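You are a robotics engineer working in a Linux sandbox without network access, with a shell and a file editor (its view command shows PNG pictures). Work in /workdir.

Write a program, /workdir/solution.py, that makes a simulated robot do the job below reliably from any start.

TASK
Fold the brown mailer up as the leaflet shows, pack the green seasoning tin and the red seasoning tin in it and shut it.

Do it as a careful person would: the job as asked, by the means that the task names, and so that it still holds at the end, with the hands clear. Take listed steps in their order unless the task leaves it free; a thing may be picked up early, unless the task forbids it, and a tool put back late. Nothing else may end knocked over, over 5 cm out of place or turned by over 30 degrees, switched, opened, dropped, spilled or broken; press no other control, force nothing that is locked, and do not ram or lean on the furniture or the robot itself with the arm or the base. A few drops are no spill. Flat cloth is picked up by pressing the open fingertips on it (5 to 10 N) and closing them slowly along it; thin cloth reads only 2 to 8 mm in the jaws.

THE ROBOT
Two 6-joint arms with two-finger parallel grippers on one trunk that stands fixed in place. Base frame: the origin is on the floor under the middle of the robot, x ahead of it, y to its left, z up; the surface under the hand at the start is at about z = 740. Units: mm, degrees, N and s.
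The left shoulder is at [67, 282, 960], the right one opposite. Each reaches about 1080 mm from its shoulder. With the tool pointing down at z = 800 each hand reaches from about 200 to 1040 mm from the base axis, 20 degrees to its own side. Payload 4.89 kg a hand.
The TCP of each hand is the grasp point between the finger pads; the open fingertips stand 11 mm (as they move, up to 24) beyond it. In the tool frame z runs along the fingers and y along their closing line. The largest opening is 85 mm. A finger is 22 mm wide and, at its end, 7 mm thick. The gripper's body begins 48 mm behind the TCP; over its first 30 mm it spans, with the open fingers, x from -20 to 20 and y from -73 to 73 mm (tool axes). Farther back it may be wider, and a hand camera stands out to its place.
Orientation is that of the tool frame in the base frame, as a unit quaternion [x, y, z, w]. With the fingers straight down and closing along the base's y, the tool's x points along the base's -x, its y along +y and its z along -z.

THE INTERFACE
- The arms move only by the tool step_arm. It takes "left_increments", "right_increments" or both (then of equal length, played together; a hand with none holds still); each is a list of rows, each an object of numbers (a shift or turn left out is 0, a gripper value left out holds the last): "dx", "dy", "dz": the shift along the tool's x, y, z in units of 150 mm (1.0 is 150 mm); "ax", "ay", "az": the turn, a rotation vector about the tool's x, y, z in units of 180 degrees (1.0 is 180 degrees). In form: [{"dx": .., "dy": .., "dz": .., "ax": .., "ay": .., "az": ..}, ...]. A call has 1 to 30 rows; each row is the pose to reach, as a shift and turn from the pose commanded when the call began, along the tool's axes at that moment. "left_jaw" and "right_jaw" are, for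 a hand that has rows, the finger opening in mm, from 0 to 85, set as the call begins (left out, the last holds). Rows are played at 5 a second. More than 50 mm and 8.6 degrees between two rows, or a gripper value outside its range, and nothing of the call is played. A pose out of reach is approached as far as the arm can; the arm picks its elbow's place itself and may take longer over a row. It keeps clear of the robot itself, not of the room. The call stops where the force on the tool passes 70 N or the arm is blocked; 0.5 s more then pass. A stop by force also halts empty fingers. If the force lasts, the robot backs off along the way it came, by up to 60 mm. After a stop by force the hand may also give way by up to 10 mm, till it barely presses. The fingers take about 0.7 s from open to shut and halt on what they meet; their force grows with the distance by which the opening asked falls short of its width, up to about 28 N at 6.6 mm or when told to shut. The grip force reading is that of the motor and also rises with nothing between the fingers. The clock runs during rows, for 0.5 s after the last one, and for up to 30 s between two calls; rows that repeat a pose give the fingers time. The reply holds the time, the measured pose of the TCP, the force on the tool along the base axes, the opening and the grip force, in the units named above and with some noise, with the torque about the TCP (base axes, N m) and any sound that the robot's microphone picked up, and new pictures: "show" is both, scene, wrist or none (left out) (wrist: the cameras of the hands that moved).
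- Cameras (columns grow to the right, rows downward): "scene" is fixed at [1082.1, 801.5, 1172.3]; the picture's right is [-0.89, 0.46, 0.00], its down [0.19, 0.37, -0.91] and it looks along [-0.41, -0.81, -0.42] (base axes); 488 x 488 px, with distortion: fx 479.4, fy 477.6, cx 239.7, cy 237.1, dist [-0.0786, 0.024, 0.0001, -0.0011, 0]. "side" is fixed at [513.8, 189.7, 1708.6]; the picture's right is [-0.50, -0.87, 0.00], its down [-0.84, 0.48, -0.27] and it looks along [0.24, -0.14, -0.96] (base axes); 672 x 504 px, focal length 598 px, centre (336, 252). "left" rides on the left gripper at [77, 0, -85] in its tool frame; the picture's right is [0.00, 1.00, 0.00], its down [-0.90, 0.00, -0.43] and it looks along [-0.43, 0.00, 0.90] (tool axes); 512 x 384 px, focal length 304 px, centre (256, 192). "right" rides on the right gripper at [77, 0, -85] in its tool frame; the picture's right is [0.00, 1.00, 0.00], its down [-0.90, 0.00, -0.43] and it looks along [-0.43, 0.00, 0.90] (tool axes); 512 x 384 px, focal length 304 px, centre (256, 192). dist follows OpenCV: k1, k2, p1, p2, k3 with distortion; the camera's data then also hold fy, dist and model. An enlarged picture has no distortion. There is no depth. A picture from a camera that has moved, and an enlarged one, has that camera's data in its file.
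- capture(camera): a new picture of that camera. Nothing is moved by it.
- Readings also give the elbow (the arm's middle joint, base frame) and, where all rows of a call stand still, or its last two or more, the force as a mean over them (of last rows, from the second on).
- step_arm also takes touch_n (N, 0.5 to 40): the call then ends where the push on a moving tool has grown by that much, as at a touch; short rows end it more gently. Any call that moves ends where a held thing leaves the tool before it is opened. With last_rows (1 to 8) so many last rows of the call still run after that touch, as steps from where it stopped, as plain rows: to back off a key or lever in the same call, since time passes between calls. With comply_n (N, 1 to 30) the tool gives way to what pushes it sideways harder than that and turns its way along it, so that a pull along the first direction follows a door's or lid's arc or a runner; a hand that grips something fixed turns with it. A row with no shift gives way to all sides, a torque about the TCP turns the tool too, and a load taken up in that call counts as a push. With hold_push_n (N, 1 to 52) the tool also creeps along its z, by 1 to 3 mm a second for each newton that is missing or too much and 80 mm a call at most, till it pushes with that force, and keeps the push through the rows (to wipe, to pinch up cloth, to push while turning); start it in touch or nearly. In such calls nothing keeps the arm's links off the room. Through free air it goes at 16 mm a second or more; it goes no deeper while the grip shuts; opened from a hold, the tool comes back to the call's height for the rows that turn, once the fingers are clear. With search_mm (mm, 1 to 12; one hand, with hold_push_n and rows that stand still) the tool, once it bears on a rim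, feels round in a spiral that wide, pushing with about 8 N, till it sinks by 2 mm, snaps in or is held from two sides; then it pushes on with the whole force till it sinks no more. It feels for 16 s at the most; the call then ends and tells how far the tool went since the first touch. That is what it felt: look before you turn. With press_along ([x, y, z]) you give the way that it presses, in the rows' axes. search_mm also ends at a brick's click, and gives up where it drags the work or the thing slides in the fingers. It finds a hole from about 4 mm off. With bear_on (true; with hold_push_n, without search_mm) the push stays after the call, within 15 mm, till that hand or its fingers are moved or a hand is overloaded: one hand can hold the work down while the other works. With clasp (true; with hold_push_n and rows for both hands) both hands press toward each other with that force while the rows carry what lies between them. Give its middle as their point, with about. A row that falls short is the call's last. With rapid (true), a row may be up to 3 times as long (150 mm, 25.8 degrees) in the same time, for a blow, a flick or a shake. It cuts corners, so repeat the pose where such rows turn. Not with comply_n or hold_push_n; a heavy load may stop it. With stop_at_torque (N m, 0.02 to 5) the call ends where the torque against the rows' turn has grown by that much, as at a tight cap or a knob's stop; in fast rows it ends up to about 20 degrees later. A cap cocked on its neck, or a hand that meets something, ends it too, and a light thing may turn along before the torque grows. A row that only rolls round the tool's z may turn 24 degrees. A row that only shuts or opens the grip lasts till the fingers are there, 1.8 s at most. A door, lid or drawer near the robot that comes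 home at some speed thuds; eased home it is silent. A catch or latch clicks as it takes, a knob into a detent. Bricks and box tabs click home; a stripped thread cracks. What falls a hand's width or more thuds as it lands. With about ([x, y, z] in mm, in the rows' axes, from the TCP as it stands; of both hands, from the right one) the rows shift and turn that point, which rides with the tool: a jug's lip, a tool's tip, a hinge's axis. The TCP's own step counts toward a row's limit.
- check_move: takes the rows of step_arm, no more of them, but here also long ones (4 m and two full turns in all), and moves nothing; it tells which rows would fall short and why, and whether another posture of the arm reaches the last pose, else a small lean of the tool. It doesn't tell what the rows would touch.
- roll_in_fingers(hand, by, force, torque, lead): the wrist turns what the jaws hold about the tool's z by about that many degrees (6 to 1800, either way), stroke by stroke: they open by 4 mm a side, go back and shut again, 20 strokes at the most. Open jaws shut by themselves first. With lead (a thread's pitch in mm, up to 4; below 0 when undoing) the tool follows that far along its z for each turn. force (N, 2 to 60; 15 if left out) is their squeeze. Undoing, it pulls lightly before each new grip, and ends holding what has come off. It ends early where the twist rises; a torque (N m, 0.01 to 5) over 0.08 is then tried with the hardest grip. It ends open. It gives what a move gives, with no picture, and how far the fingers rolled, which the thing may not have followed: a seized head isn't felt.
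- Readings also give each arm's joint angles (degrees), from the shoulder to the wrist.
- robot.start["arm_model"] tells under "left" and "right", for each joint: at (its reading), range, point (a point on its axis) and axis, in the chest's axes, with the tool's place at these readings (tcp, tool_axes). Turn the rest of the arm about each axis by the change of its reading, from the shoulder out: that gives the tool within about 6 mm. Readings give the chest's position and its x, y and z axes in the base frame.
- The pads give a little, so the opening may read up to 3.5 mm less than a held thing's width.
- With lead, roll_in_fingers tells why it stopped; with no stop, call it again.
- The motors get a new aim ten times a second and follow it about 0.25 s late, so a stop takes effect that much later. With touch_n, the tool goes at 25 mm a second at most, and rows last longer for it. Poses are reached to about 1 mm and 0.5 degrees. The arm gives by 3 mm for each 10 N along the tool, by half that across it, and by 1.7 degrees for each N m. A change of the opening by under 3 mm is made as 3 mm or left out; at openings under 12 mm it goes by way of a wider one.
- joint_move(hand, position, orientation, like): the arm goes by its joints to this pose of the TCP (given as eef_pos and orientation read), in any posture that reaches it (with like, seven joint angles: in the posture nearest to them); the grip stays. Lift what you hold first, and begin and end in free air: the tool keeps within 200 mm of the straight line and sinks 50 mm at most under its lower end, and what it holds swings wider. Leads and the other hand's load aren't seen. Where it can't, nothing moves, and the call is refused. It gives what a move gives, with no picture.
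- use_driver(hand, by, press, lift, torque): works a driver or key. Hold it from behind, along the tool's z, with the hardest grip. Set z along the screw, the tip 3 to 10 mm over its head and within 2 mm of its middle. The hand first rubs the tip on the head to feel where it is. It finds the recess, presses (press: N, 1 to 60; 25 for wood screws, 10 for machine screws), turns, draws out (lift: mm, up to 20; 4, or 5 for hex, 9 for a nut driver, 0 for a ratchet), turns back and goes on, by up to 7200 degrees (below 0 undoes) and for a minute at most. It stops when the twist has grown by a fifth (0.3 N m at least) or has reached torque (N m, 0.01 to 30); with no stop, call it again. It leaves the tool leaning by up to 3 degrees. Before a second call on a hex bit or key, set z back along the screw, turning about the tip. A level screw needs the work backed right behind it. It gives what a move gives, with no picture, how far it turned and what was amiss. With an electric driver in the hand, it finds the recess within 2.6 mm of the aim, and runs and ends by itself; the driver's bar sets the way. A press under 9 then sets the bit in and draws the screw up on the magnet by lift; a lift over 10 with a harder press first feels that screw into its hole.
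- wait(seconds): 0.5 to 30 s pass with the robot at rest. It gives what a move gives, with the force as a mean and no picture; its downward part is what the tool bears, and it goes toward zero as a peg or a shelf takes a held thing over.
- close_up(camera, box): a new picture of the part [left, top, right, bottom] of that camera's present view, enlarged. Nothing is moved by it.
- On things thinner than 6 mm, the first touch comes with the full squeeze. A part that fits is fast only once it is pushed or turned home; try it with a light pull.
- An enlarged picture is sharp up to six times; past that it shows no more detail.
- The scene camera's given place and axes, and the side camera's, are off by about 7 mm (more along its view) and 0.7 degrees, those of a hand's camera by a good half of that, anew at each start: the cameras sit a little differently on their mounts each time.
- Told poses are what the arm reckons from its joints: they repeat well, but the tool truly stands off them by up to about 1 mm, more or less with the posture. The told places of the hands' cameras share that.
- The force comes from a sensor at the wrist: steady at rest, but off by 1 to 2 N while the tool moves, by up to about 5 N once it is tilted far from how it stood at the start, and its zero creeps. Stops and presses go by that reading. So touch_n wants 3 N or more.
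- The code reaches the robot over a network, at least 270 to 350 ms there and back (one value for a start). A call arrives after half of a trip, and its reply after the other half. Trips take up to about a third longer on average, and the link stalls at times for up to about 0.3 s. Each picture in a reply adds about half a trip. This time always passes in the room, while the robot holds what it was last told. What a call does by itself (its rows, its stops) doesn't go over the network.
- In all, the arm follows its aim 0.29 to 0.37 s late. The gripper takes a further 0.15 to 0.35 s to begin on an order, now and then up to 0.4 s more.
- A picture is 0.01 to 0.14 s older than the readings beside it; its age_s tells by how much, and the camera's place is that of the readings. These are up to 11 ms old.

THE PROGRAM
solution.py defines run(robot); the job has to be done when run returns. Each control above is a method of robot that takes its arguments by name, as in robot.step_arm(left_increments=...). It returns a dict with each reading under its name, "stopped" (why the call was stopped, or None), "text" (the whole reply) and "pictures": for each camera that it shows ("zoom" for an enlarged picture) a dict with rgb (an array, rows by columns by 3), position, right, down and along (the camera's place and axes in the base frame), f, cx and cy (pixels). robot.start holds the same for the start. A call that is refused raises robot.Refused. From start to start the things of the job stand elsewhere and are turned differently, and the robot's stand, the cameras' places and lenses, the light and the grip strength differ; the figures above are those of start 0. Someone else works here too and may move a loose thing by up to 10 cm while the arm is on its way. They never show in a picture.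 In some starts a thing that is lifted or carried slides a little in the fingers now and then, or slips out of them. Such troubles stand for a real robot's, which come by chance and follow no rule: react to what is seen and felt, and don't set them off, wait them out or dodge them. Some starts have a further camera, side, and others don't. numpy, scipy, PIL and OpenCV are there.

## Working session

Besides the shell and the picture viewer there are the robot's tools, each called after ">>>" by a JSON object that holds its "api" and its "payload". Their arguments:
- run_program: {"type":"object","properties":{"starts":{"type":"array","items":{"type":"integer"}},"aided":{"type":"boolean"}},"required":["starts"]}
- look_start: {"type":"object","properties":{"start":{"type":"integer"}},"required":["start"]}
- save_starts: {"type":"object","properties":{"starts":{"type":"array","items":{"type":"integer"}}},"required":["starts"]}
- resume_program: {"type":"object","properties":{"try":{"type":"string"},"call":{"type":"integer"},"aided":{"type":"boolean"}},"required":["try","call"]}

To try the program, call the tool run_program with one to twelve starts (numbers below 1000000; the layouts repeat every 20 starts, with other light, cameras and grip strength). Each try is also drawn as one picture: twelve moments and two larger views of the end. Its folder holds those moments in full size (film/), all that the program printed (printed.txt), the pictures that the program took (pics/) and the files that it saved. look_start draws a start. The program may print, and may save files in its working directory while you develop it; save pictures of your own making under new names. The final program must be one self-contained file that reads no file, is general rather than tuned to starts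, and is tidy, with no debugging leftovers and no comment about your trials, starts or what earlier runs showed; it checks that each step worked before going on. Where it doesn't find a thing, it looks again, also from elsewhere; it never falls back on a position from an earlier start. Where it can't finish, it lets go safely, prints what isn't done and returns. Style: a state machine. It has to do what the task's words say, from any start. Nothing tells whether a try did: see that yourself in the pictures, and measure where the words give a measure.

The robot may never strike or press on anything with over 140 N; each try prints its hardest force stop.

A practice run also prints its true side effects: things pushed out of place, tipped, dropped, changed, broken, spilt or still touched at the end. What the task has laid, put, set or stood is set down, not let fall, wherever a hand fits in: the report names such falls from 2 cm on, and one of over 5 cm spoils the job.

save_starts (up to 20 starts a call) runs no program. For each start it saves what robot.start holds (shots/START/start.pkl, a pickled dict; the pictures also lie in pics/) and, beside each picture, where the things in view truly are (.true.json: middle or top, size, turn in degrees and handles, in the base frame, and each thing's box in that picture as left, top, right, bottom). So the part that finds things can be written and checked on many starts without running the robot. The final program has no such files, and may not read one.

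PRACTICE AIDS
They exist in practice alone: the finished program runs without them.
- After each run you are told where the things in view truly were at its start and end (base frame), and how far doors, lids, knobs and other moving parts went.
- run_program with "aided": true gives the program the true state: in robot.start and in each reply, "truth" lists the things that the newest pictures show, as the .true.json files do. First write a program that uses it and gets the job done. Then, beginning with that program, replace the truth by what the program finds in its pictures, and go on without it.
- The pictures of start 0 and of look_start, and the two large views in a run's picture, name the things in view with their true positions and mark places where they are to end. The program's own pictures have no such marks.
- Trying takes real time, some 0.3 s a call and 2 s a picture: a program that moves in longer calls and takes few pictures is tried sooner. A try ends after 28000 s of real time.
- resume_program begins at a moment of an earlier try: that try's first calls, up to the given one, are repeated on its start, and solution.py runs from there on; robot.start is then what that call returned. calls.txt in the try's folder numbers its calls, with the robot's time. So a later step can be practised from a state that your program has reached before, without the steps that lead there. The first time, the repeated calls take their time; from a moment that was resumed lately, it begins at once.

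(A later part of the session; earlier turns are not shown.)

```bash
cd /workdir && cat src/h_job.py
```

```text
# ---------------------------------------------------------------- the job

COLOURS = ("green", "red")


class Job:
    """The state machine. A state does its step, checks it, and raises Trouble if it has to be tried again."""

    TRIES = 4

    def __init__(self, robot):
        self.rig = Rig(robot)
        self.eyes = Eyes(self.rig)
        self.planner = self.table = self.box = self.board = self.home = self.parking = self.stations = None
        self.folds, self.locked, self.tins, self.packed = {}, [], {}, {}
        self.holding = None
        self.states = [
            ("survey the table", self.survey),
            ("move the board aside", self.park_board),
            ("crease the front wall", lambda: self.crease("crease front", "front")),
            ("crease the tuck flap", lambda: self.crease("crease tuck", "tuck")),
            ("fold the back wall up", self.fold_back),
            ("fold the front wall up", self.fold_front)]
        for which in ("first", "second"):
            self.states += [
                (f"fold the {which} back ear in", lambda which=which: self.fold_ear(which + " ears", 1)),
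                (f"fold the {which} front ear in", lambda which=which: self.fold_ear(which + " ears", -1)),
                (f"crease the {which} side", lambda which=which: self.crease(which + " side", "side")),
                (f"roll the {which} side over", lambda which=which: self.roll_side(which + " side"))]
        self.states += [
            ("fold one wing in", lambda: self.fold_wing("second wing")),
            ("fold the other wing in", lambda: self.fold_wing("first wing")),
            ("fold the tuck flap", self.fold_tuck),
            ("pack the green tin", lambda: self.pack("green")),
            ("pack the red tin", lambda: self.pack("red")),
            ("shut the lid", self.shut),
            ("put the board back", self.return_board)]

    def run(self):
        state, tries = 0, 0
        while state < len(self.states):
            name, action = self.states[state]
            try:
                action()
                print("done:", name)
                state, tries = state + 1, 0
            except Trouble as trouble:
                print(f"trouble ({name}): {trouble}")
                tries += 1
                self.calm_down()
                if tries == self.TRIES:
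                    self.give_up(state)
                    break
        self.clear_hands()

    def calm_down(self):
        """After trouble, free a hand that is pushing on something."""
        for hand in HANDS:
            force = self.rig.force(hand)
            if hand not in self.rig.busy and np.linalg.norm(force) > 12:
                self.rig.move(hand, shift(12 * unit(force)) @ self.rig.aim[hand])
                self.rig.aim[hand] = self.rig.pose(hand)

    def give_up(self, state):
        undone = [name for name, _ in self.states[state:]]
        if self.home is not None and len(undone) > 1:
            try:
                self.return_board()
                undone.pop()
            except Trouble as trouble:
                print("trouble (put the board back):", trouble)
        print("NOT DONE:", "; ".join(undone))

    def clear_hands(self):
        try:
            self.release()
            for hand in HANDS:
                self.rig.rest(hand, self.blocks())
        except Trouble as trouble:
            print("NOT DONE: take the hands away:", trouble)

    # ------------------------------------------------ what is where

    def blocks(self, mailer=True, board=True):
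        blocks = list(self.planner.blocks) if self.planner else []
        if mailer and self.box is not None:
            blocks += panel_blocks(self.box, self.folds)
        if board and self.board is not None:
            blocks.append(board_block(self.board))
        return blocks

    def see_mailer(self, hands=HANDS, loose=(), side=0, coming=None):
        """Look at the mailer; the folds named in `loose` may be far from what is expected."""
        wish = self.box[:3, :3] @ vec(0.2 * side, -0.4, 1)
        picture = self.eyes.look(hands, place(self.box, outline_of(self.folds)), wish, self.blocks(), coming)
        return self.measure_mailer(picture, loose)

    def measure_mailer(self, picture, loose=()):
        """Returns how far the mailer is from where it was thought to be."""
        before = self.box
        self.box, self.folds = self.eyes.mailer(picture, self.box, self.folds, loose)
        far, turned = gap(before, self.box)
        return far + 2 * turned

    def see_board(self, hands=HANDS):
        picture = self.eyes.look(hands, place(lying(self.board), BOARD_OUTLINE * 1.5), Z, self.blocks())
        self.board = self.eyes.board(picture, self.board)
        return picture

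    def fold(self, name):
        return self.folds.get(name, 0.0)

    def survey(self):
        self.table, leaflet, blank, self.board = self.eyes.layout()
        self.planner = Planner(self.rig.arms, self.table, leaflet)
        self.box = lying(blank)
        for hand in HANDS:
            self.see_mailer([hand])
        self.see_board()
        self.parking, self.stations = self.planner.plan(spot_of(self.box), self.board)

    # ------------------------------------------------ moving things over the table

    def next_leg(self, way, grips, opening, blocks, longest):
        """The hand and the grip that take a thing farthest along a way, and that part of the way."""
        lengths = np.cumsum(np.linalg.norm(np.diff(way, axis=0, prepend=way[:1]) * (1, 1, 3), axis=1))
        way, best = way[:max(2, np.searchsorted(lengths, longest))], None
        for hand, grip in itertools.product(HANDS, grips):
            poses = np.concatenate([lying(way[:1]) @ grip @ shift(0, 0, -70), lying(way) @ grip])
            room, joints, _, _ = self.planner.reach(hand, poses, blocks, opening)
            count = np.cumprod((room > 8) & (abs(np.diff(joints[:, 5], prepend=joints[0, 5])) < 90)).sum() - 1
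            merit = count + min(room[:count + 1].min(), 40) / 50 if count > 1 else 0
            if merit and (best is None or merit > best[0]):
                best = (merit, hand, grip, way[:count])
        if best is None:
            raise Trouble("neither hand can move the thing on")
        return best[1:]

    def drag(self, hand, grip, opening, leg, gain, force, moved):
        """Press on a thing and draw it along; the fingers slip on it, so they go farther by the gain."""
        rig, slip = self.rig, (gain - 1) * (leg - leg[0])
        poses = lying(leg + slip - slip[-1] / 2) @ grip
        rig.transfer(hand, shift(95 * Z) @ poses[0], self.blocks(), jaw=opening)
        if moved(hand):
            return False
        rig.go(hand, shift(10 * Z) @ poses[0])
        if not rig.touch(hand, 18, force=4):
            raise Trouble("the fingers met nothing to drag")
        poses[:, 2, 3] = rig.aim[hand][2, 3]
        stop = rig.push(hand, np.concatenate([[rig.aim[hand]] * 3, poses[1:]]), force, -Z, step=15, angle=3)
        rig.move(hand, shift(95 * Z) @ rig.aim[hand])
        rig.aim[hand] = rig.pose(hand)
        if stop:
            raise Trouble(f"the drag was stopped: {stop}")
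        return True

    def move_board(self, goal):
        self.release()
        for _ in range(8):
            if np.linalg.norm(self.board[:2] - goal[:2]) < 12 and abs(wrap(2 * (self.board[2] - goal[2]))) < 14:
                return
            blocks = self.blocks(board=False)
            way = self.planner.slide(BOARD_OUTLINE, self.board, vec(*goal[:2], self.board[2] + wrap(2 * (goal[2] - self.board[2])) / 2), blocks)
            if way is None:
                raise Trouble("there is no free way for the board")
            hand, grip, leg = self.next_leg(way, [BOARD_PRESS, HALF_TURN @ BOARD_PRESS], 70, blocks, 700)

            def moved(hand):
                before, self.board = self.board, self.eyes.board(self.eyes.capture(hand), self.board)
                return np.linalg.norm((self.board - before) * (1, 1, 1.5)) > 7

            if self.drag(hand, grip, 70, leg, 1.0, 12, moved):
                self.home = leg[0] if self.home is None else self.home
                self.board = leg[-1]
                self.see_board([hand])
        raise Trouble("the board does not get to its place")

    def park_board(self):
        self.move_board(self.parking)

    def return_board(self):
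        self.release()
        self.see_board()
        self.move_board(self.home)

    def carry(self, hand, grip, leg):
        """Take the box along by a finished side wall."""
        side = 1 if grip[0, 3] < 0 else -1
        self.hold("wall", hand, side, bear=False)
        self.rig.unload(hand)
        self.rig.go(hand, shift(2 * Z) @ lying(leg[1:]) @ inverse(self.box) @ self.rig.aim[hand], step=15, angle=4)
        self.box = lying(leg[-1])
        self.rig.bear(hand, HOLDS["wall"].force)

    def bring_mailer(self, name):
        """Move the mailer to the spot of a stage, unless the stage has room enough where it is."""
        goal, hand, side, planned = self.stations[name]
        gain = 1.25
        for _ in range(16):
            here = spot_of(self.box)
            margin = min(self.planner.margin(STAGES[name], hand, side, here[None])[0],
                         self.planner.off_board(STAGES[name], side, here[None], self.board)[0])
            off = np.linalg.norm(vec(*(here - goal)[:2], 3 * wrap(here[2] - goal[2])))
            if off < 9 or off < (45 if self.locked else 22) and margin > min(planned - 10, 12):
                return
            blocks = self.blocks(mailer=False)
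            way = self.planner.slide(outline_of(self.folds), here, goal, blocks)
            if way is None:
                raise Trouble("there is no free way for the mailer")
            if self.locked:
                self.carry(*self.next_leg(way, [sided(WALL_GRIP, -wall) for wall in self.locked], 20, blocks, 900))
                continue
            self.release()
            flat = self.fold("back") < 30
            grips = [FLOOR_PRESS] + ([turn(Z, angle) @ FLOOR_PRESS for angle in (90, 180, 270)] if flat else [])
            mover, grip, leg = self.next_leg(way, grips, 80, blocks, 230 if flat else 130)
            if self.drag(mover, grip, 80, leg, gain, 15, lambda hand: self.measure_mailer(self.eyes.capture(hand)) > 12):
                self.box = lying(leg[-1])
                self.see_mailer([mover])
                asked, went = (leg[-1] - leg[0])[:2], (spot_of(self.box) - leg[0])[:2]
                if np.linalg.norm(asked) > 60:
                    gain = np.clip(gain * (asked @ asked) / max(asked @ went, 1), 1.0, 1.6)
        raise Trouble("the mailer does not get to its place")

    # ------------------------------------------------ holding the mailer

    def hold(self, name, hand, side, bear=True):
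        """Have a hand hold the mailer, for work on the given side, while the other hand watches."""
        rig, hold = self.rig, HOLDS[name]
        if self.holding == (name, hand, side):
            if bear and rig.force(hand)[2] < 0.6 * hold.force:
                rig.bear(hand, hold.force)
            return
        self.release()
        for _ in range(4):
            entry, pose = self.box @ sided([hold.entry, hold.pose], side)
            rig.transfer(hand, entry, self.blocks(), jaw=hold.opening)
            rig.busy.add(hand)
            try:
                moved = self.see_mailer([other(hand)], side=side, coming=rig.balls_at(hand, [entry, pose]))
            finally:
                rig.busy.discard(hand)
            if moved < 12:
                break
        else:
            raise Trouble("the mailer does not stay in one place")
        self.holding = (name, hand, side)
        rig.busy.add(hand)
        try:
            rig.go(hand, self.box @ sided([hold.entry, hold.near], side), step=20)
            if name == "wall":
                rig.go(hand, [self.box @ sided(WALL_GRIP, side)] * 6, jaw=0)
                met = 6 < rig.opening(hand) < 13
            else:
                met = rig.touch(hand, 18) and abs(rig.pose(hand)[2, 3] - (self.box @ hold.pose)[2, 3]) < 5
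            if not met:
                raise Trouble(f"the {hand} hand missed its hold")
            if bear:
                rig.bear(hand, hold.force)
        except Trouble:
            self.release()
            raise
        self.measure_mailer(self.eyes.capture(other(hand)))

    def release(self):
        if self.holding:
            (name, hand, side), rig = self.holding, self.rig
            self.holding = None
            rig.busy.discard(hand)
            rig.unload(hand)
            if name == "wall":
                rig.go(hand, [self.box @ sided(HOLDS[name].pose, side)] * 4, jaw=HOLDS[name].opening)
            rig.go(hand, self.box @ sided([HOLDS[name].near, HOLDS[name].entry], side), step=25)

    def prepare(self, name):
        """Get a stage ready. Returns the working hand, its side, and a function that places its ways."""
        _, hand, side, _ = self.stations[name]
        self.bring_mailer(name)
        self.hold(STAGES[name].hold_name, other(hand), side)
        self.bring_mailer(name)
        self.hold(STAGES[name].hold_name, other(hand), side)
        return hand, side, lambda poses: self.box @ sided(poses, side)

    # ------------------------------------------------ folding

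    def crease(self, stage, name):
        """Catch a free edge of the flat card and push it up, so that it stays off the table."""
        rig, edge = self.rig, EDGES[name]
        hand, side, at = self.prepare(stage)
        if name == "side" and not self.locked:
            self.straighten_walls(hand, side, at)
        if self.edge_height(name, side) < 9:
            rig.transfer(hand, at(edge.at(0, 8, 40)), self.blocks(), jaw=20)
            rig.go(hand, at(edge.at(0, 8, 6)))
            if not rig.touch(hand, 14):
                raise Trouble("the fingers did not find the table")
            height = rig.pose(hand)[2, 3] - tip_reach(20) - TABLE + 0.7
            rig.go(hand, [at(edge.at(0, 7, height))] * 2)
            inward = -self.box[:3, :3] @ (edge.out * (side, 1, 1))
            rig.push(hand, [rig.aim[hand]] * 7, edge.force, inward)
            angles = list(np.linspace(0, edge.angle, int(edge.angle * edge.length / 171) + 1)[1:]) + [edge.angle]
            rig.push(hand, at([edge.at(angle) for angle in angles]) @ inverse(at(edge.at(0))) @ rig.aim[hand], edge.force, inward)
            rig.go(hand, at([edge.at(edge.angle, 8), edge.at(0, 12, 0.7 * edge.length * sin(edge.angle))]), step=8)
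            rig.go_by(hand, 30 * Z)
            self.folds.update({("inner", side): 22} if name == "side" else {name: 17})
            self.see_mailer([hand], [("inner", side), ("top", side)] if name == "side" else [name], side)
        if self.edge_height(name, side) < 9:
            raise Trouble("the edge still lies on the table")

    def edge_height(self, name, side):
        edge = EDGES[name]
        tip = (edge.hinge + edge.out * edge.length) * (side, 1, 0)
        return place(panel_poses(self.folds)[("inner", side) if name == "side" else name], tip)[2]

    def overfold(self, hand, at, end):
        """Creases spring back, so a wall is held well past upright for a while."""
        self.rig.go(hand, at([on_wall(end, angle) for angle in list(np.linspace(82, 156, 8)) + [156, 156]]), step=12)
        self.rig.wait(14)
        self.rig.go(hand, at([on_wall(end, angle) for angle in np.linspace(150, 72, 7)] + [on_wall(end, 72, 12)]), step=12)

    def fold_back(self):
        rig = self.rig
        hand, side, at = self.prepare("back")
        if self.fold("back") < 50:
            rig.transfer(hand, shift(25 * Z) @ at(UNDER_LID[0]), self.blocks(), jaw=20)
            rig.go(hand, at(UNDER_LID[:2]))
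            rig.go(hand, at(UNDER_LID[2:]), step=5)
            self.folds["back"] = 68
            rig.go(hand, at(LID_OVER), step=20)
            rig.go(hand, at(LID_OVER[-2:2:-1] + [on_wall(1, 58, 45)]), step=25)
        else:
            rig.transfer(hand, at(on_wall(1, 58, 45)), self.blocks(), jaw=20)
        rig.go(hand, at(on_wall(1, 62, 8)))
        self.overfold(hand, at, 1)
        rig.go(hand, at(on_wall(1, 72, 35)))
        self.folds.update({"back": 90, ("back ear", 1): -15, ("back ear", -1): -15})
        self.see_mailer([hand], ["back", "lid", "tuck", ("back ear", 1), ("back ear", -1)], side)
        if self.fold("back") < 82:
            raise Trouble("the back wall does not stay upright")

    def fold_front(self):
        rig = self.rig
        hand, side, at = self.prepare("front")
        if self.fold("front") < 45:
            rig.transfer(hand, shift(25 * Z) @ at(UNDER_FRONT[0]), self.blocks(), jaw=20)
            rig.go(hand, at(UNDER_FRONT[:2]))
            rig.go(hand, at(UNDER_FRONT[2:]), step=5)
            rig.go(hand, at([on_wall(-1, angle) for angle in (50, 60, 72)]))
        else:
            rig.transfer(hand, shift(40 * Z) @ at(on_wall(-1, 62, 25)), self.blocks(), jaw=20)
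            rig.go(hand, at(on_wall(-1, 62, 25)))
        self.overfold(hand, at, -1)
        rig.go_by(hand, 60 * Z)
        self.folds.update({"front": 90, ("front ear", 1): -15, ("front ear", -1): -15})
        self.see_mailer([hand], ["front", ("front ear", 1), ("front ear", -1)], side)
        if self.fold("front") < 82:
            raise Trouble("the front wall does not stay upright")

    def fold_ear(self, stage, end):
        rig = self.rig
        hand, side, at = self.prepare(stage)
        wall, ear = ("back", ("back ear", side)) if end > 0 else ("front", ("front ear", side))
        way = ear_way(end, np.clip(self.fold(wall) - 2, 80, 92))
        rig.transfer(hand, at(shift((70, 10, 50) if end > 0 else (0, 0, 70)) @ way[0]), self.blocks(), jaw=0)
        rig.go(hand, at(way[0]))
        rig.go(hand, at(way[1:] + way[-1:]), step=12, angle=7)
        rig.wait(12)
        rig.go(hand, at(way[-2:5:-1] + [shift(15, 0, 60) @ way[6]]), step=15)
        self.folds[ear] = 90
        self.see_mailer([hand], [ear], side)
        if self.fold(ear) < 75:
            raise Trouble("the ear does not stay in")

    def straighten_walls(self, hand, side, at):
        """The side wall only fits over the ears if the front and back walls stand upright."""
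        rig = self.rig
        if self.fold("front") < 87:
            way = [flank((55, y, 40), Y, 0, 15) for y in (-85, -52)]
            rig.transfer(hand, shift(60 * Z) @ at(way[0]), self.blocks(), jaw=0)
            rig.go(hand, at([way[0], way[1], way[1], way[0]]), step=8)
            rig.go_by(hand, 60 * Z)
        if self.fold("back") < 87:
            up = vec(cos(35) * sin(45), sin(35) * sin(45), cos(45))
            way = [tool((78, y, 35), -up, np.cross(np.cross(up, Z), -up)) for y in (90, 63)]
            rig.transfer(hand, at(shift(80, 5, 20) @ way[0]), self.blocks(), jaw=0)
            rig.go(hand, at(way[0]))
            rig.go(hand, at([way[1], way[1], way[0]]), step=8)
            rig.go(hand, at(shift(80, 5, 20) @ way[0]))
        if min(self.fold("front"), self.fold("back")) < 87:
            self.see_mailer([hand], ["front", "back"], side)

    def roll_side(self, stage):
        """Raise the side flap, roll it over the ears, and press its tabs into the floor's slots."""
        rig = self.rig
        hand, side, at = self.prepare(stage)
        chain = [(name, side) for name in ("outer", "top", "inner")]
        rig.transfer(hand, shift(30 * Z) @ at(SIDE_UP[0]), self.blocks(), jaw=20)
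        rig.go(hand, at(SIDE_UP[0]))
        rig.go(hand, at(SIDE_UP[1:6]), step=5)
        rig.go(hand, at(SIDE_UP[6:]), step=12)
        for pose, opening in ROLL:
            rig.go(hand, [at(pose)] * 2, step=8, angle=7, jaw=opening)
        clicks = rig.clicks
        rig.go(hand, [at(SQUEEZE)] * 6, jaw=0)
        rig.push(hand, [rig.aim[hand]] * 16, 45, -Z)
        rig.jaw(hand, 25, rows=3)
        rig.go(hand, rig.aim[hand] @ shift(0, 0, -110))
        rig.aim[hand] = rig.pose(hand)
        self.folds.update(dict.fromkeys(chain, 90))
        if rig.clicks > clicks:
            rig.transfer(hand, shift(25 * Z) @ at(ON_TOP), self.blocks(), jaw=0)
            rig.go(hand, at(ON_TOP))
            rig.touch(hand, 16)
            rig.push(hand, [rig.aim[hand]] * 15, 30, -Z)
            rig.go_by(hand, 45 * Z)
        self.see_mailer([hand], chain, side)
        if abs(self.fold(chain[0]) - 90) > 8 or abs(sum(map(self.fold, chain)) - 270) > 12:
            raise Trouble("the side wall is not locked")
        self.locked.append(side)

    def fold_wing(self, stage):
        rig = self.rig
        hand, side, at = self.prepare(stage)
        way = wing_way(self.fold("back") + self.fold("lid") - 90)
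        rig.transfer(hand, at(shift(55, 0, 10) @ way[0]), self.blocks(), jaw=0)
        rig.go(hand, at(way[0]))
        rig.go(hand, at(way[1:] + way[-1:]), step=12, angle=7)
        rig.wait(12)
        rig.go(hand, at(way[-2:3:-1] + [shift(15, -50, 30) @ way[4]]), step=15)
        self.folds["wing", side] = 98
        self.see_mailer([hand], [("wing", side), "lid"], side)
        if self.fold(("wing", side)) < 90:
            raise Trouble("the wing does not stay in")

    def fold_tuck(self):
        rig = self.rig
        hand, side, at = self.prepare("tuck")
        lid, tuck = self.fold("back") + self.fold("lid") - 90, self.fold("tuck")
        rig.transfer(hand, at(on_tuck(lid, tuck, 30) @ shift(0, 0, -55)), self.blocks(), jaw=40)
        rig.go(hand, at(on_tuck(lid, tuck, 30)), step=15)
        rig.go(hand, [at(on_tuck(lid, tuck))] * 6, jaw=0)
        if rig.opening(hand) > 1.5:
            rig.go(hand, at([on_tuck(*step) for step in TUCK_OVER if step[1] > tuck + 10]), step=12, angle=5)
            rig.wait(12)
            rig.go(hand, at([on_tuck(-40, 110), on_tuck(-25, 80)]), step=12, angle=5)
            self.folds.update({"lid": -18, "tuck": 69})
        rig.jaw(hand, 40, rows=3)
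        rig.go(hand, rig.aim[hand] @ shift(0, 0, -70))
        self.see_mailer([hand], ["lid", "tuck"], side)
        if self.fold("tuck") < 60:
            raise Trouble("the tuck flap does not stay folded")

    # ------------------------------------------------ packing and shutting

    def see_tin(self, colour, hands):
        if colour not in self.tins:
            self.tins[colour] = lying(self.board, TABLE + BOARD[2])
        points = place(self.tins[colour], BOARD_OUTLINE * (1.6, 1.2, 1))
        self.tins[colour] = self.eyes.tin(self.eyes.look(hands, points, Z, self.blocks()), colour, self.tins[colour], self.board)

    def pick(self, colour, hand):
        """Take a tin by its long sides."""
        rig = self.rig
        self.see_tin(colour, [hand])
        for _ in range(4):
            tin = self.tins[colour]
            rooms = [self.planner.reach(hand, pose @ TIN_GRIP, self.blocks(board=False), 76)[0] for pose in (tin, tin @ HALF_TURN)]
            rolls = rig.arms[hand].solve([tin @ TIN_GRIP, tin @ HALF_TURN @ TIN_GRIP, self.box @ TIN_GRIP])[0][:, 5]
            if min(rooms[1], 25) - abs(rolls[1] - rolls[2]) / 20 > min(rooms[0], 25) - abs(rolls[0] - rolls[2]) / 20:
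                tin = tin @ HALF_TURN
            rig.transfer(hand, shift(60 * Z) @ tin @ TIN_GRIP, self.blocks(), jaw=76)
            self.tins[colour] = self.eyes.tin(self.eyes.capture(hand), colour, tin, self.board)
            if sum(gap(tin, self.tins[colour])) < 12:
                break
        else:
            raise Trouble("the tin does not stay in one place")
        rig.go(hand, np.array([shift(30 * Z), np.eye(4)]) @ self.tins[colour] @ TIN_GRIP, step=15)
        rig.jaw(hand, 40, rows=6)
        if not TIN[0] - 5 < rig.opening(hand) < TIN[0] + 3:
            rig.jaw(hand, 80)
            rig.go_by(hand, 60 * Z)
            raise Trouble("the fingers missed the tin")
        rig.load[hand] = np.c_[place(inverse(TIN_GRIP), [(x, y, 12) for x in (-15, 15) for y in (-34, 0, 34)]), [17] * 6]

    def pack(self, colour):
        rig = self.rig
        _, hand, _, _ = self.stations["pack"]
        self.bring_mailer("pack")
        self.release()
        side = -1 if 1 in self.packed.values() else 1
        way = tin_way(side)
        try:
            self.pick(colour, hand)
            rig.go_by(hand, 40 * Z, step=15)
            rig.transfer(hand, self.box @ way[0] @ TIN_GRIP, self.blocks(), step=30)
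            rig.busy.add(hand)
            self.see_mailer([other(hand)], side=rig.arms[other(hand)].side * self.box[1, 0] * 2, coming=rig.balls_at(hand, self.box @ way @ TIN_GRIP))
            grip = self.eyes.held_tin(self.eyes.capture(hand), colour, TIN_GRIP)
            rig.go(hand, self.box @ way @ grip, step=12, angle=5)
            rig.touch(hand, 12)
            rig.load[hand] = np.zeros((0, 4))
            rig.jaw(hand, 61)
            rig.go(hand, [rig.aim[hand] @ shift(0, 0, -30)] + list(self.box @ np.array([shift(0, -20, 50), shift(0, -70, 100)]) @ TIN_GRIP), step=15)
        finally:
            rig.busy.discard(hand)
        self.packed[colour] = side
        self.see_mailer([hand])

    def shut(self):
        """One fingertip brings the lid down while the other guides the tuck flap behind the front wall."""
        rig = self.rig
        hand, side, at = self.prepare("shut")
        start = shift(6 * Y) @ on_lid(min(self.fold("back") + self.fold("lid") - 96, -10), *LID_DOWN[0][1:])
        rig.transfer(hand, at(start @ shift(0, 0, -45)), self.blocks(), jaw=85)
        rig.go(hand, at(start), step=15)
        rig.go(hand, at([on_lid(*step) for step in LID_DOWN[1:]]), step=12)
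        for step in TUCK_IN + LID_HOME:
            rig.go(hand, [at(on_lid(*step))] * 2, step=6, angle=5, jaw=step[3])
        rig.wait(12)
        rig.go_by(hand, 80 * Z, step=10)
        self.folds.update(SHUT)
        self.see_mailer([hand], ["lid"], side)
        if self.fold("back") + self.fold("lid") < 176:
            raise Trouble("the lid is not shut")


def run(robot):
    Job(robot).run()
```

```bash
cd /workdir && cat src/e_ways.py src/g_look.py
```

```text
# ---------------------------------------------------------------- the hands' ways, in the mailer's frame
# All are written for a hand that works on the right side while the other holds from the left.

def sided(poses, side):
    """Poses as they are (side 1) or mirrored to the left side (side -1)."""
    return np.diag([side, 1, 1, 1]) @ np.asarray(poses) @ np.diag([1, side, 1, 1])


def flank(point, push, opening=20.0, lean=0.0):
    """The fingers' flat side looks along `push`, with its lower edge at a point."""
    return tool(point, push * sin(lean) - Z * cos(lean), -push, opening, x=-11)


def underside(hinge, out, length, angle):
    """A point on the lower face of a panel that is folded up by an angle."""
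    return hinge + (out * cos(angle) + Z * sin(angle)) * length + (out * sin(angle) - Z * cos(angle)) * CARD / 2


def pusher(panel, spot, tilt, bearing):
    """Shut fingers that lean against a spot of a panel's outer face; the bearing runs from the right to the front."""
    normal, point = -panel[:3, 2], place(panel, spot)
    up = vec(cos(bearing) * sin(tilt), -sin(bearing) * sin(tilt), cos(tilt))
    pose = tool(point, -up, np.cross(np.cross(up, Z), -up))
    corners = [(x, side * y, z) for x in (-11, 11) for side in (-1, 1) for y, z in ((6.5, 24.2), (13, 12))]
    return shift(-normal * ((place(pose, corners) - point) @ normal).min()) @ pose


def astride(x, z, y=18.0, tilt=0.0, lean=36.0, opening=0.0, twist=90.0):
    """The leading fingertip is at (x, y, z); twisted by 90 degrees, the fingers close across the side wall."""
    pose = turn(X, lean) @ turn(Y, tilt) @ turn(Z, -twist) @ tool((0, 0, 0), -Z, X, opening)
    tip = place(pose, (-11 * cos(twist), opening / 2 * sin(twist), tip_reach(opening)))
    return shift(vec(x, y, z) - tip) @ pose


def slanted(x, y, tilt, camera):
    """Shut fingers that come down on the card from the left."""
    return tool((x, y, CARD), vec(sin(tilt), 0, -cos(tilt)), camera * Y, y=-6.5 * camera)


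class Hold:
    """How one hand keeps the mailer in place: its pose, its opening, and how it comes and goes."""

    def __init__(self, pose, opening, force, back, rise=10.0):
        self.pose, self.opening, self.force = pose, opening, force
        self.near = shift(rise * Z) @ pose
        self.entry = self.near @ shift(0, 0, -back)


HOLDS = {
    "floor": Hold(slanted(-45, 25, 50, 1), 0, 35, 50),
    "lid": Hold(slanted(-35, 160, 50, -1), 0, 35, 50),
    "flap": Hold(tool((-152, 0, CARD), vec(sin(55), 0, -cos(55)), Z, 70, x=-11), 70, 32, 40),
    "inside": Hold(slanted(-45, -12, 38, -1), 0, 35, 130),
    "wall": Hold(sided(astride(80, 24, opening=20), -1), 20, 35, 80, rise=0),
    "edge": Hold(tool((-94.8, -5, 66), vec(sin(28), 0, -cos(28)), -X, 50, x=-3), 50, 30, 40),
}
WALL_GRIP = sided(astride(90, 24), -1)


class Edge:
    """A free edge of the flat blank that is pushed up to start a crease."""

    def __init__(self, hinge, out, length, angle, force):
        self.hinge, self.out, self.length, self.angle, self.force = vec(*hinge, CARD / 2), out, length, angle, force

    def at(self, angle, beyond=0.0, above=0.0):
        return flank(underside(self.hinge, self.out, self.length + beyond, angle) + above * Z, -self.out)


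EDGES = {"front": Edge((-35, -54), -Y, 63, 42, 16), "tuck": Edge((-20, 221.5), Y, 56, 42, 16),
         "side": Edge((160, 0), X, 63.5, 60, 12)}


def behind(angle, radius, lean):
    """Under the lid, which takes the back wall along."""
    return flank((-30, 54 + radius * cos(angle), CARD / 2 + radius * sin(angle)), -Y, lean=lean)


def on_wall(end, angle, off=0.0):
    """Against the back wall (end 1) or the front wall (end -1) at a fold angle."""
    lean = np.clip((135 - angle) * 0.75, 0, 50) if end > 0 else np.clip((115 - angle) * 0.5, 10, 25)
    return flank(underside(vec(-30, 54 * end, CARD / 2), end * Y, 50, angle) + off * end * Y, -end * Y, lean=lean)


UNDER_LID = ([flank((-30, y, z), -Y, lean=lean) for y, z, lean in
              ((286, 22, 0), (283, 10, 20), (273, 10, 20), (270, 14, 25), (265, 20, 30))]
             + [behind(angle, 205, 30) for angle in (8, 12, 16, 20)])
LID_OVER = ([behind(angle, 200, 30) for angle in (25, 35, 45)]
            + [behind(angle, 196, np.clip(125 - angle, 0, 30)) for angle in range(55, 136, 10)])
UNDER_FRONT = [flank((-30, -y, z), Y, lean=lean) for y, z, lean in
               ((128, 20, 0), (124, 8, 15), (112, 9, 18), (107, 14, 22), (98, 22, 25), (88, 32, 25))]


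def ear_way(end, wall=88.0):
    """Round an ear of the back wall (end 1) or the front wall (end -1), from bent back to well folded in."""
    if end > 0:
        steps = ((-48, 42, -45, 17), (-25, 42, -45, 17), (5, 42, -38, 17), (30, 40, -20, 17), (60, 37, 5, 19),
                 (90, 33, 30, 23), (120, 28, 50, 27), (145, 25, 68, 29), (162, 25, 72, 29))
    else:
        steps = ((-48, 30, 80, 17), (-25, 30, 80, 17), (5, 30, 70, 17), (30, 30, 50, 17), (60, 28, 25, 19),
                 (90, 25, 0, 23), (120, 23, -15, 28), (145, 22, -20, 30), (165, 22, -22, 30))
    name = ("back ear" if end > 0 else "front ear", 1)
    return [pusher(panel_poses({"front": wall, "back": wall, name: angle})[name],
                   (126 if angle < 70 else 123, end * (54 + height), 0), tilt, bearing)
            for angle, tilt, bearing, height in steps]


def raised(angle):
    """Under the side flap, which goes up as a whole."""
    part = np.clip((angle - 22) / 38, 0, 1)
    return astride(86.3 + 120 * cos(angle), 120 * sin(angle) - 24, -14 * part, 18, 12 * part, 20, twist=0)


SIDE_UP = ([astride(x, 7.5, 0, 15, 0, 20, twist=0) for x in (230, 215)]
           + [raised(angle) for angle in (18, 22, 27, 33, 40, 50, 60, 70, 78)])
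ROLL = [(astride(*step), step[-1]) for step in
        ((104, 96, -12, 25, 14, 20), (80, 92, -10, 30, 16, 20), (66, 90, -8, 30, 18, 60), (43, 80, -4, 30, 20, 60),
         (40, 68, 0, 22, 24, 60), (46, 52, 6, 12, 28, 50), (58, 36, 14, 3, 34, 37), (67, 24, 18, 0, 36, 28))]
SQUEEZE = astride(91, 24)
ON_TOP = astride(90, 80, -5, lean=20)
BOXED = {"front": 90, "back": 90,
         **{(name, side): 90 for name in ("front ear", "back ear", "outer", "top", "inner") for side in (-1, 1)}}
SHUT = {**BOXED, "lid": 90, "tuck": 90, ("wing", 1): 90, ("wing", -1): 90}


def wing_way(lid):
    steps = ((-25, 45, -28), (0, 45, -25), (30, 45, -8), (60, 45, 12), (90, 42, 35), (120, 40, 52), (150, 40, 62),
             (178, 40, 68))
    return [pusher(panel_poses({**BOXED, "lid": lid, ("wing", 1): angle})["wing", 1], (115.3, 167, 0), tilt, bearing)
            for angle, tilt, bearing in steps]


def on_tuck(lid, tuck, opening=3.0):
    """The fingers have the tuck flap between them."""
    panel = panel_poses({**BOXED, "lid": lid, "tuck": tuck})["tuck"]
    return panel @ tool((20, 243.5, CARD / 2), vec(-sin(25), -cos(25), 0), vec(cos(25), -sin(25), 0), opening)


TUCK_OVER = ((-15, 50), (-30, 80), (-40, 105), (-45, 120))


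def on_lid(lid, back, lean, opening):
    """The rear fingertip is on the lid, `back` from the tuck flap's crease."""
    point = place(panel_poses({**BOXED, "lid": lid})["lid"], (20, 221.5 - back, 0))
    return tool(point - vec(0, cos(lean), sin(lean)) * opening / 2, vec(0, sin(lean), -cos(lean)), X, opening)


LID_DOWN = ((-24, 18, -20, 85), (0, 20, -15, 85), (20, 22, -15, 85), (40, 22, -15, 85))
TUCK_IN = ((40, 22, -15, 44), (44, 24, 0, 44), (46, 30, 12, 44), (48, 38, 18, 44), (58, 38, 22, 44), (66, 37, 24, 44))
LID_HOME = ((68, 30, 15, 70), (75, 22, 0, 70), (82, 22, 0, 70), (87, 22, 0, 70), (90, 22, 0, 70), (92, 22, 0, 70))
TIN_GRIP = tool((0, 3, 5 + 11 * sin(15)), vec(0, sin(15), -cos(15)), -Y, TIN[0])


def tin_rest(side, above=0.0, y=5.5):
    """Where a tin is set down: tilted, so that the hand stays clear of the side wall."""
    return shift(side * 37, y, CARD + above + TIN[0] / 2 * sin(14)) @ turn(Y, -side * 14)


def tin_way(side):
    """The tin's way into the box, between the wings and under the tuck flap."""
    return [shift(0, -70, 90), shift(0, -10, 80), shift(0, 0, 70), shift(0, 1, 30), tin_rest(side, 8, y=2), tin_rest(side, 6)]


FLOOR_PRESS = tool((0, -8, CARD), -Z, -Y, 80)
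BOARD_PRESS = tool((0, 0, BOARD[2]), -Z, -Y, 70)
HALF_TURN = turn(Z, 180)


# ---------------------------------------------------------------- looking

class Eyes:
    """Takes pictures with the hands' cameras and finds the things in them."""

    def __init__(self, rig):
        self.rig = rig
        self.mounts, self.grey = {}, {}
        for hand in HANDS:
            picture = Picture(hand, rig.readings["pictures"][hand], rig.pose(hand), [])
            self.mounts[hand] = inverse(picture.tcp) @ picture.told
            self.grey[hand] = np.zeros(3)
            self.lens = picture.f, picture.centre

    def capture(self, hand):
        data = self.rig.call("capture", camera=hand)["pictures"][hand]
        picture = Picture(hand, data, self.rig.pose(hand), [self.rig.balls(arm) for arm in HANDS])
        picture.colours = picture.logs - self.grey[hand]
        return picture

    def survey(self, views, blocks):
        """Pictures from high up, in directions (heading towards the hand's own side, tilt)."""
        pictures = []
        for hand in HANDS:
            self.rig.go_by(hand, max(1120 - self.rig.aim[hand][2, 3], 2) * Z)
        for hand in HANDS:
            side, own = self.rig.arms[hand].side, []
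            for heading, tilt in views:
                ahead = vec(cos(heading), side * sin(heading), 0)
                pose = tool(vec(440, 310 * side, 1250) + 60 * ahead, ahead * sin(tilt) - Z * cos(tilt), -ahead, 85)
                self.rig.transfer(hand, pose, blocks, jaw=85)
                own.append(self.capture(hand))
            self.grey[hand] = neutral(own)
            for picture in own:
                picture.colours = picture.logs - self.grey[hand]
            pictures += own
        return pictures

    def viewpoint(self, hand, points, wish, blocks, others):
        """A pose from which a hand's camera sees most of some points, best from the direction `wish`, and its merit."""
        rig, mount = self.rig, self.mounts[hand]
        middle, poses = (points.min(0) + points.max(0)) / 2, []
        for bearing, tilt, far in itertools.product(range(0, 360, 20), (-12, 0, 11, 22), (250, 320, 390, 460)):
            aside = vec(cos(bearing), sin(bearing), 0)
            pose = tool((0, 0, 0), -aside * sin(tilt) - Z * cos(tilt), aside)
            poses.append(shift(middle - place(pose @ mount, far * unit((0, -0.17, 1)))) @ pose)
        poses = np.array(poses)
        joints, room = rig.arms[hand].solve(poses)
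        good = (room > 12) & (rig.clearance(hand, joints, rig.opening(hand), blocks, others) > 30)
        if not good.any():
            return None, -np.inf
        poses, joints = poses[good], joints[good]
        cameras = poses @ mount
        local = place(inverse(cameras), points)
        pixels = local[..., :2] / np.maximum(local[..., 2:], 1) * self.lens[0]
        seen = (abs(pixels) < self.lens[1] - 22).all(2)
        own = hand_balls(rig.opening(hand))[:12]
        for centres, radii in ((place(inverse(mount), own[:, :3])[None], own[:, 3]),
                               (place(inverse(cameras), others[0]), others[1])):
            rays = local / np.linalg.norm(local, axis=2, keepdims=True)
            ahead = rays @ np.swapaxes(centres, 1, 2)
            seen &= ~((ahead > 0) & ((centres ** 2).sum(2)[:, None] - ahead ** 2 < radii ** 2)).any(2)
        away = cameras[:, :3, 3] - middle
        far = np.linalg.norm(away, axis=1)
        merit = (seen.mean(1) - 0.5 * np.linalg.norm(away / far[:, None] - unit(wish), axis=1) - far / 900
                 - abs(joints - rig.joints(hand)).max(1) / 1200)
        return poses[merit.argmax()], merit.max()

    def look(self, hands, points, wish, blocks, coming=None):
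        """Take a picture of some points with the hand that gets the best view.

        `coming` holds the balls of the other arm at the poses that it is about to take.
        """
        views = []
        for hand in hands:
            others = coming or (self.rig.balls(other(hand)) if other(hand) in self.rig.busy else (np.zeros((1, 3)), np.zeros(1)))
            views.append((*self.viewpoint(hand, points, wish, blocks, others), hand))
        pose, _, hand = max(views, key=lambda view: view[1])
        if pose is None:
            raise Trouble("no hand gets a view of the work")
        if other(hand) not in self.rig.busy and coming is None:
            centres, radii = self.rig.balls(other(hand))
            sight = np.linspace(points, pose[:3, 3], 6).reshape(-1, 3)
            if apart(sight[None], np.zeros(len(sight)), centres, radii)[0] < 0:
                self.rig.rest(other(hand), blocks)
        if sum(gap(pose, self.rig.aim[hand])) > 12:
            self.rig.transfer(hand, pose, blocks)
        return self.capture(hand)

    def layout(self):
        """The table, the leaflet, the blank and the board. More pictures are taken until all are found."""
        pictures, blocks, missing = [], [], None
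        for views in (((60, 15), (0, 22), (-55, 10)), ((-100, 0), (-25, 18), (30, 20), (100, 0))):
            pictures += self.survey(views, blocks)
            corner, sure = seek_table(Chart(pictures, TABLE, (650, 100), 900, 8))
            table = lying(corner)
            chart = Chart(pictures, TABLE + CARD, (650, 100), 950, 5, table)
            (leaflet, clear), (blank, plain) = seek_leaflet(chart, table), seek_blank(chart)
            board, white = seek_board(Chart(pictures, TABLE + BOARD[2], (650, 100), 750, 5, table))
            scores = {"table": sure / 1.2, "leaflet": clear / 1.3, "blank": plain / 0.58, "board": white / 0.6}
            missing = [name for name, score in scores.items() if score < 1]
            if not missing:
                return table, lying(leaflet), blank, board
        raise Trouble("not found: " + ", ".join(missing))
```

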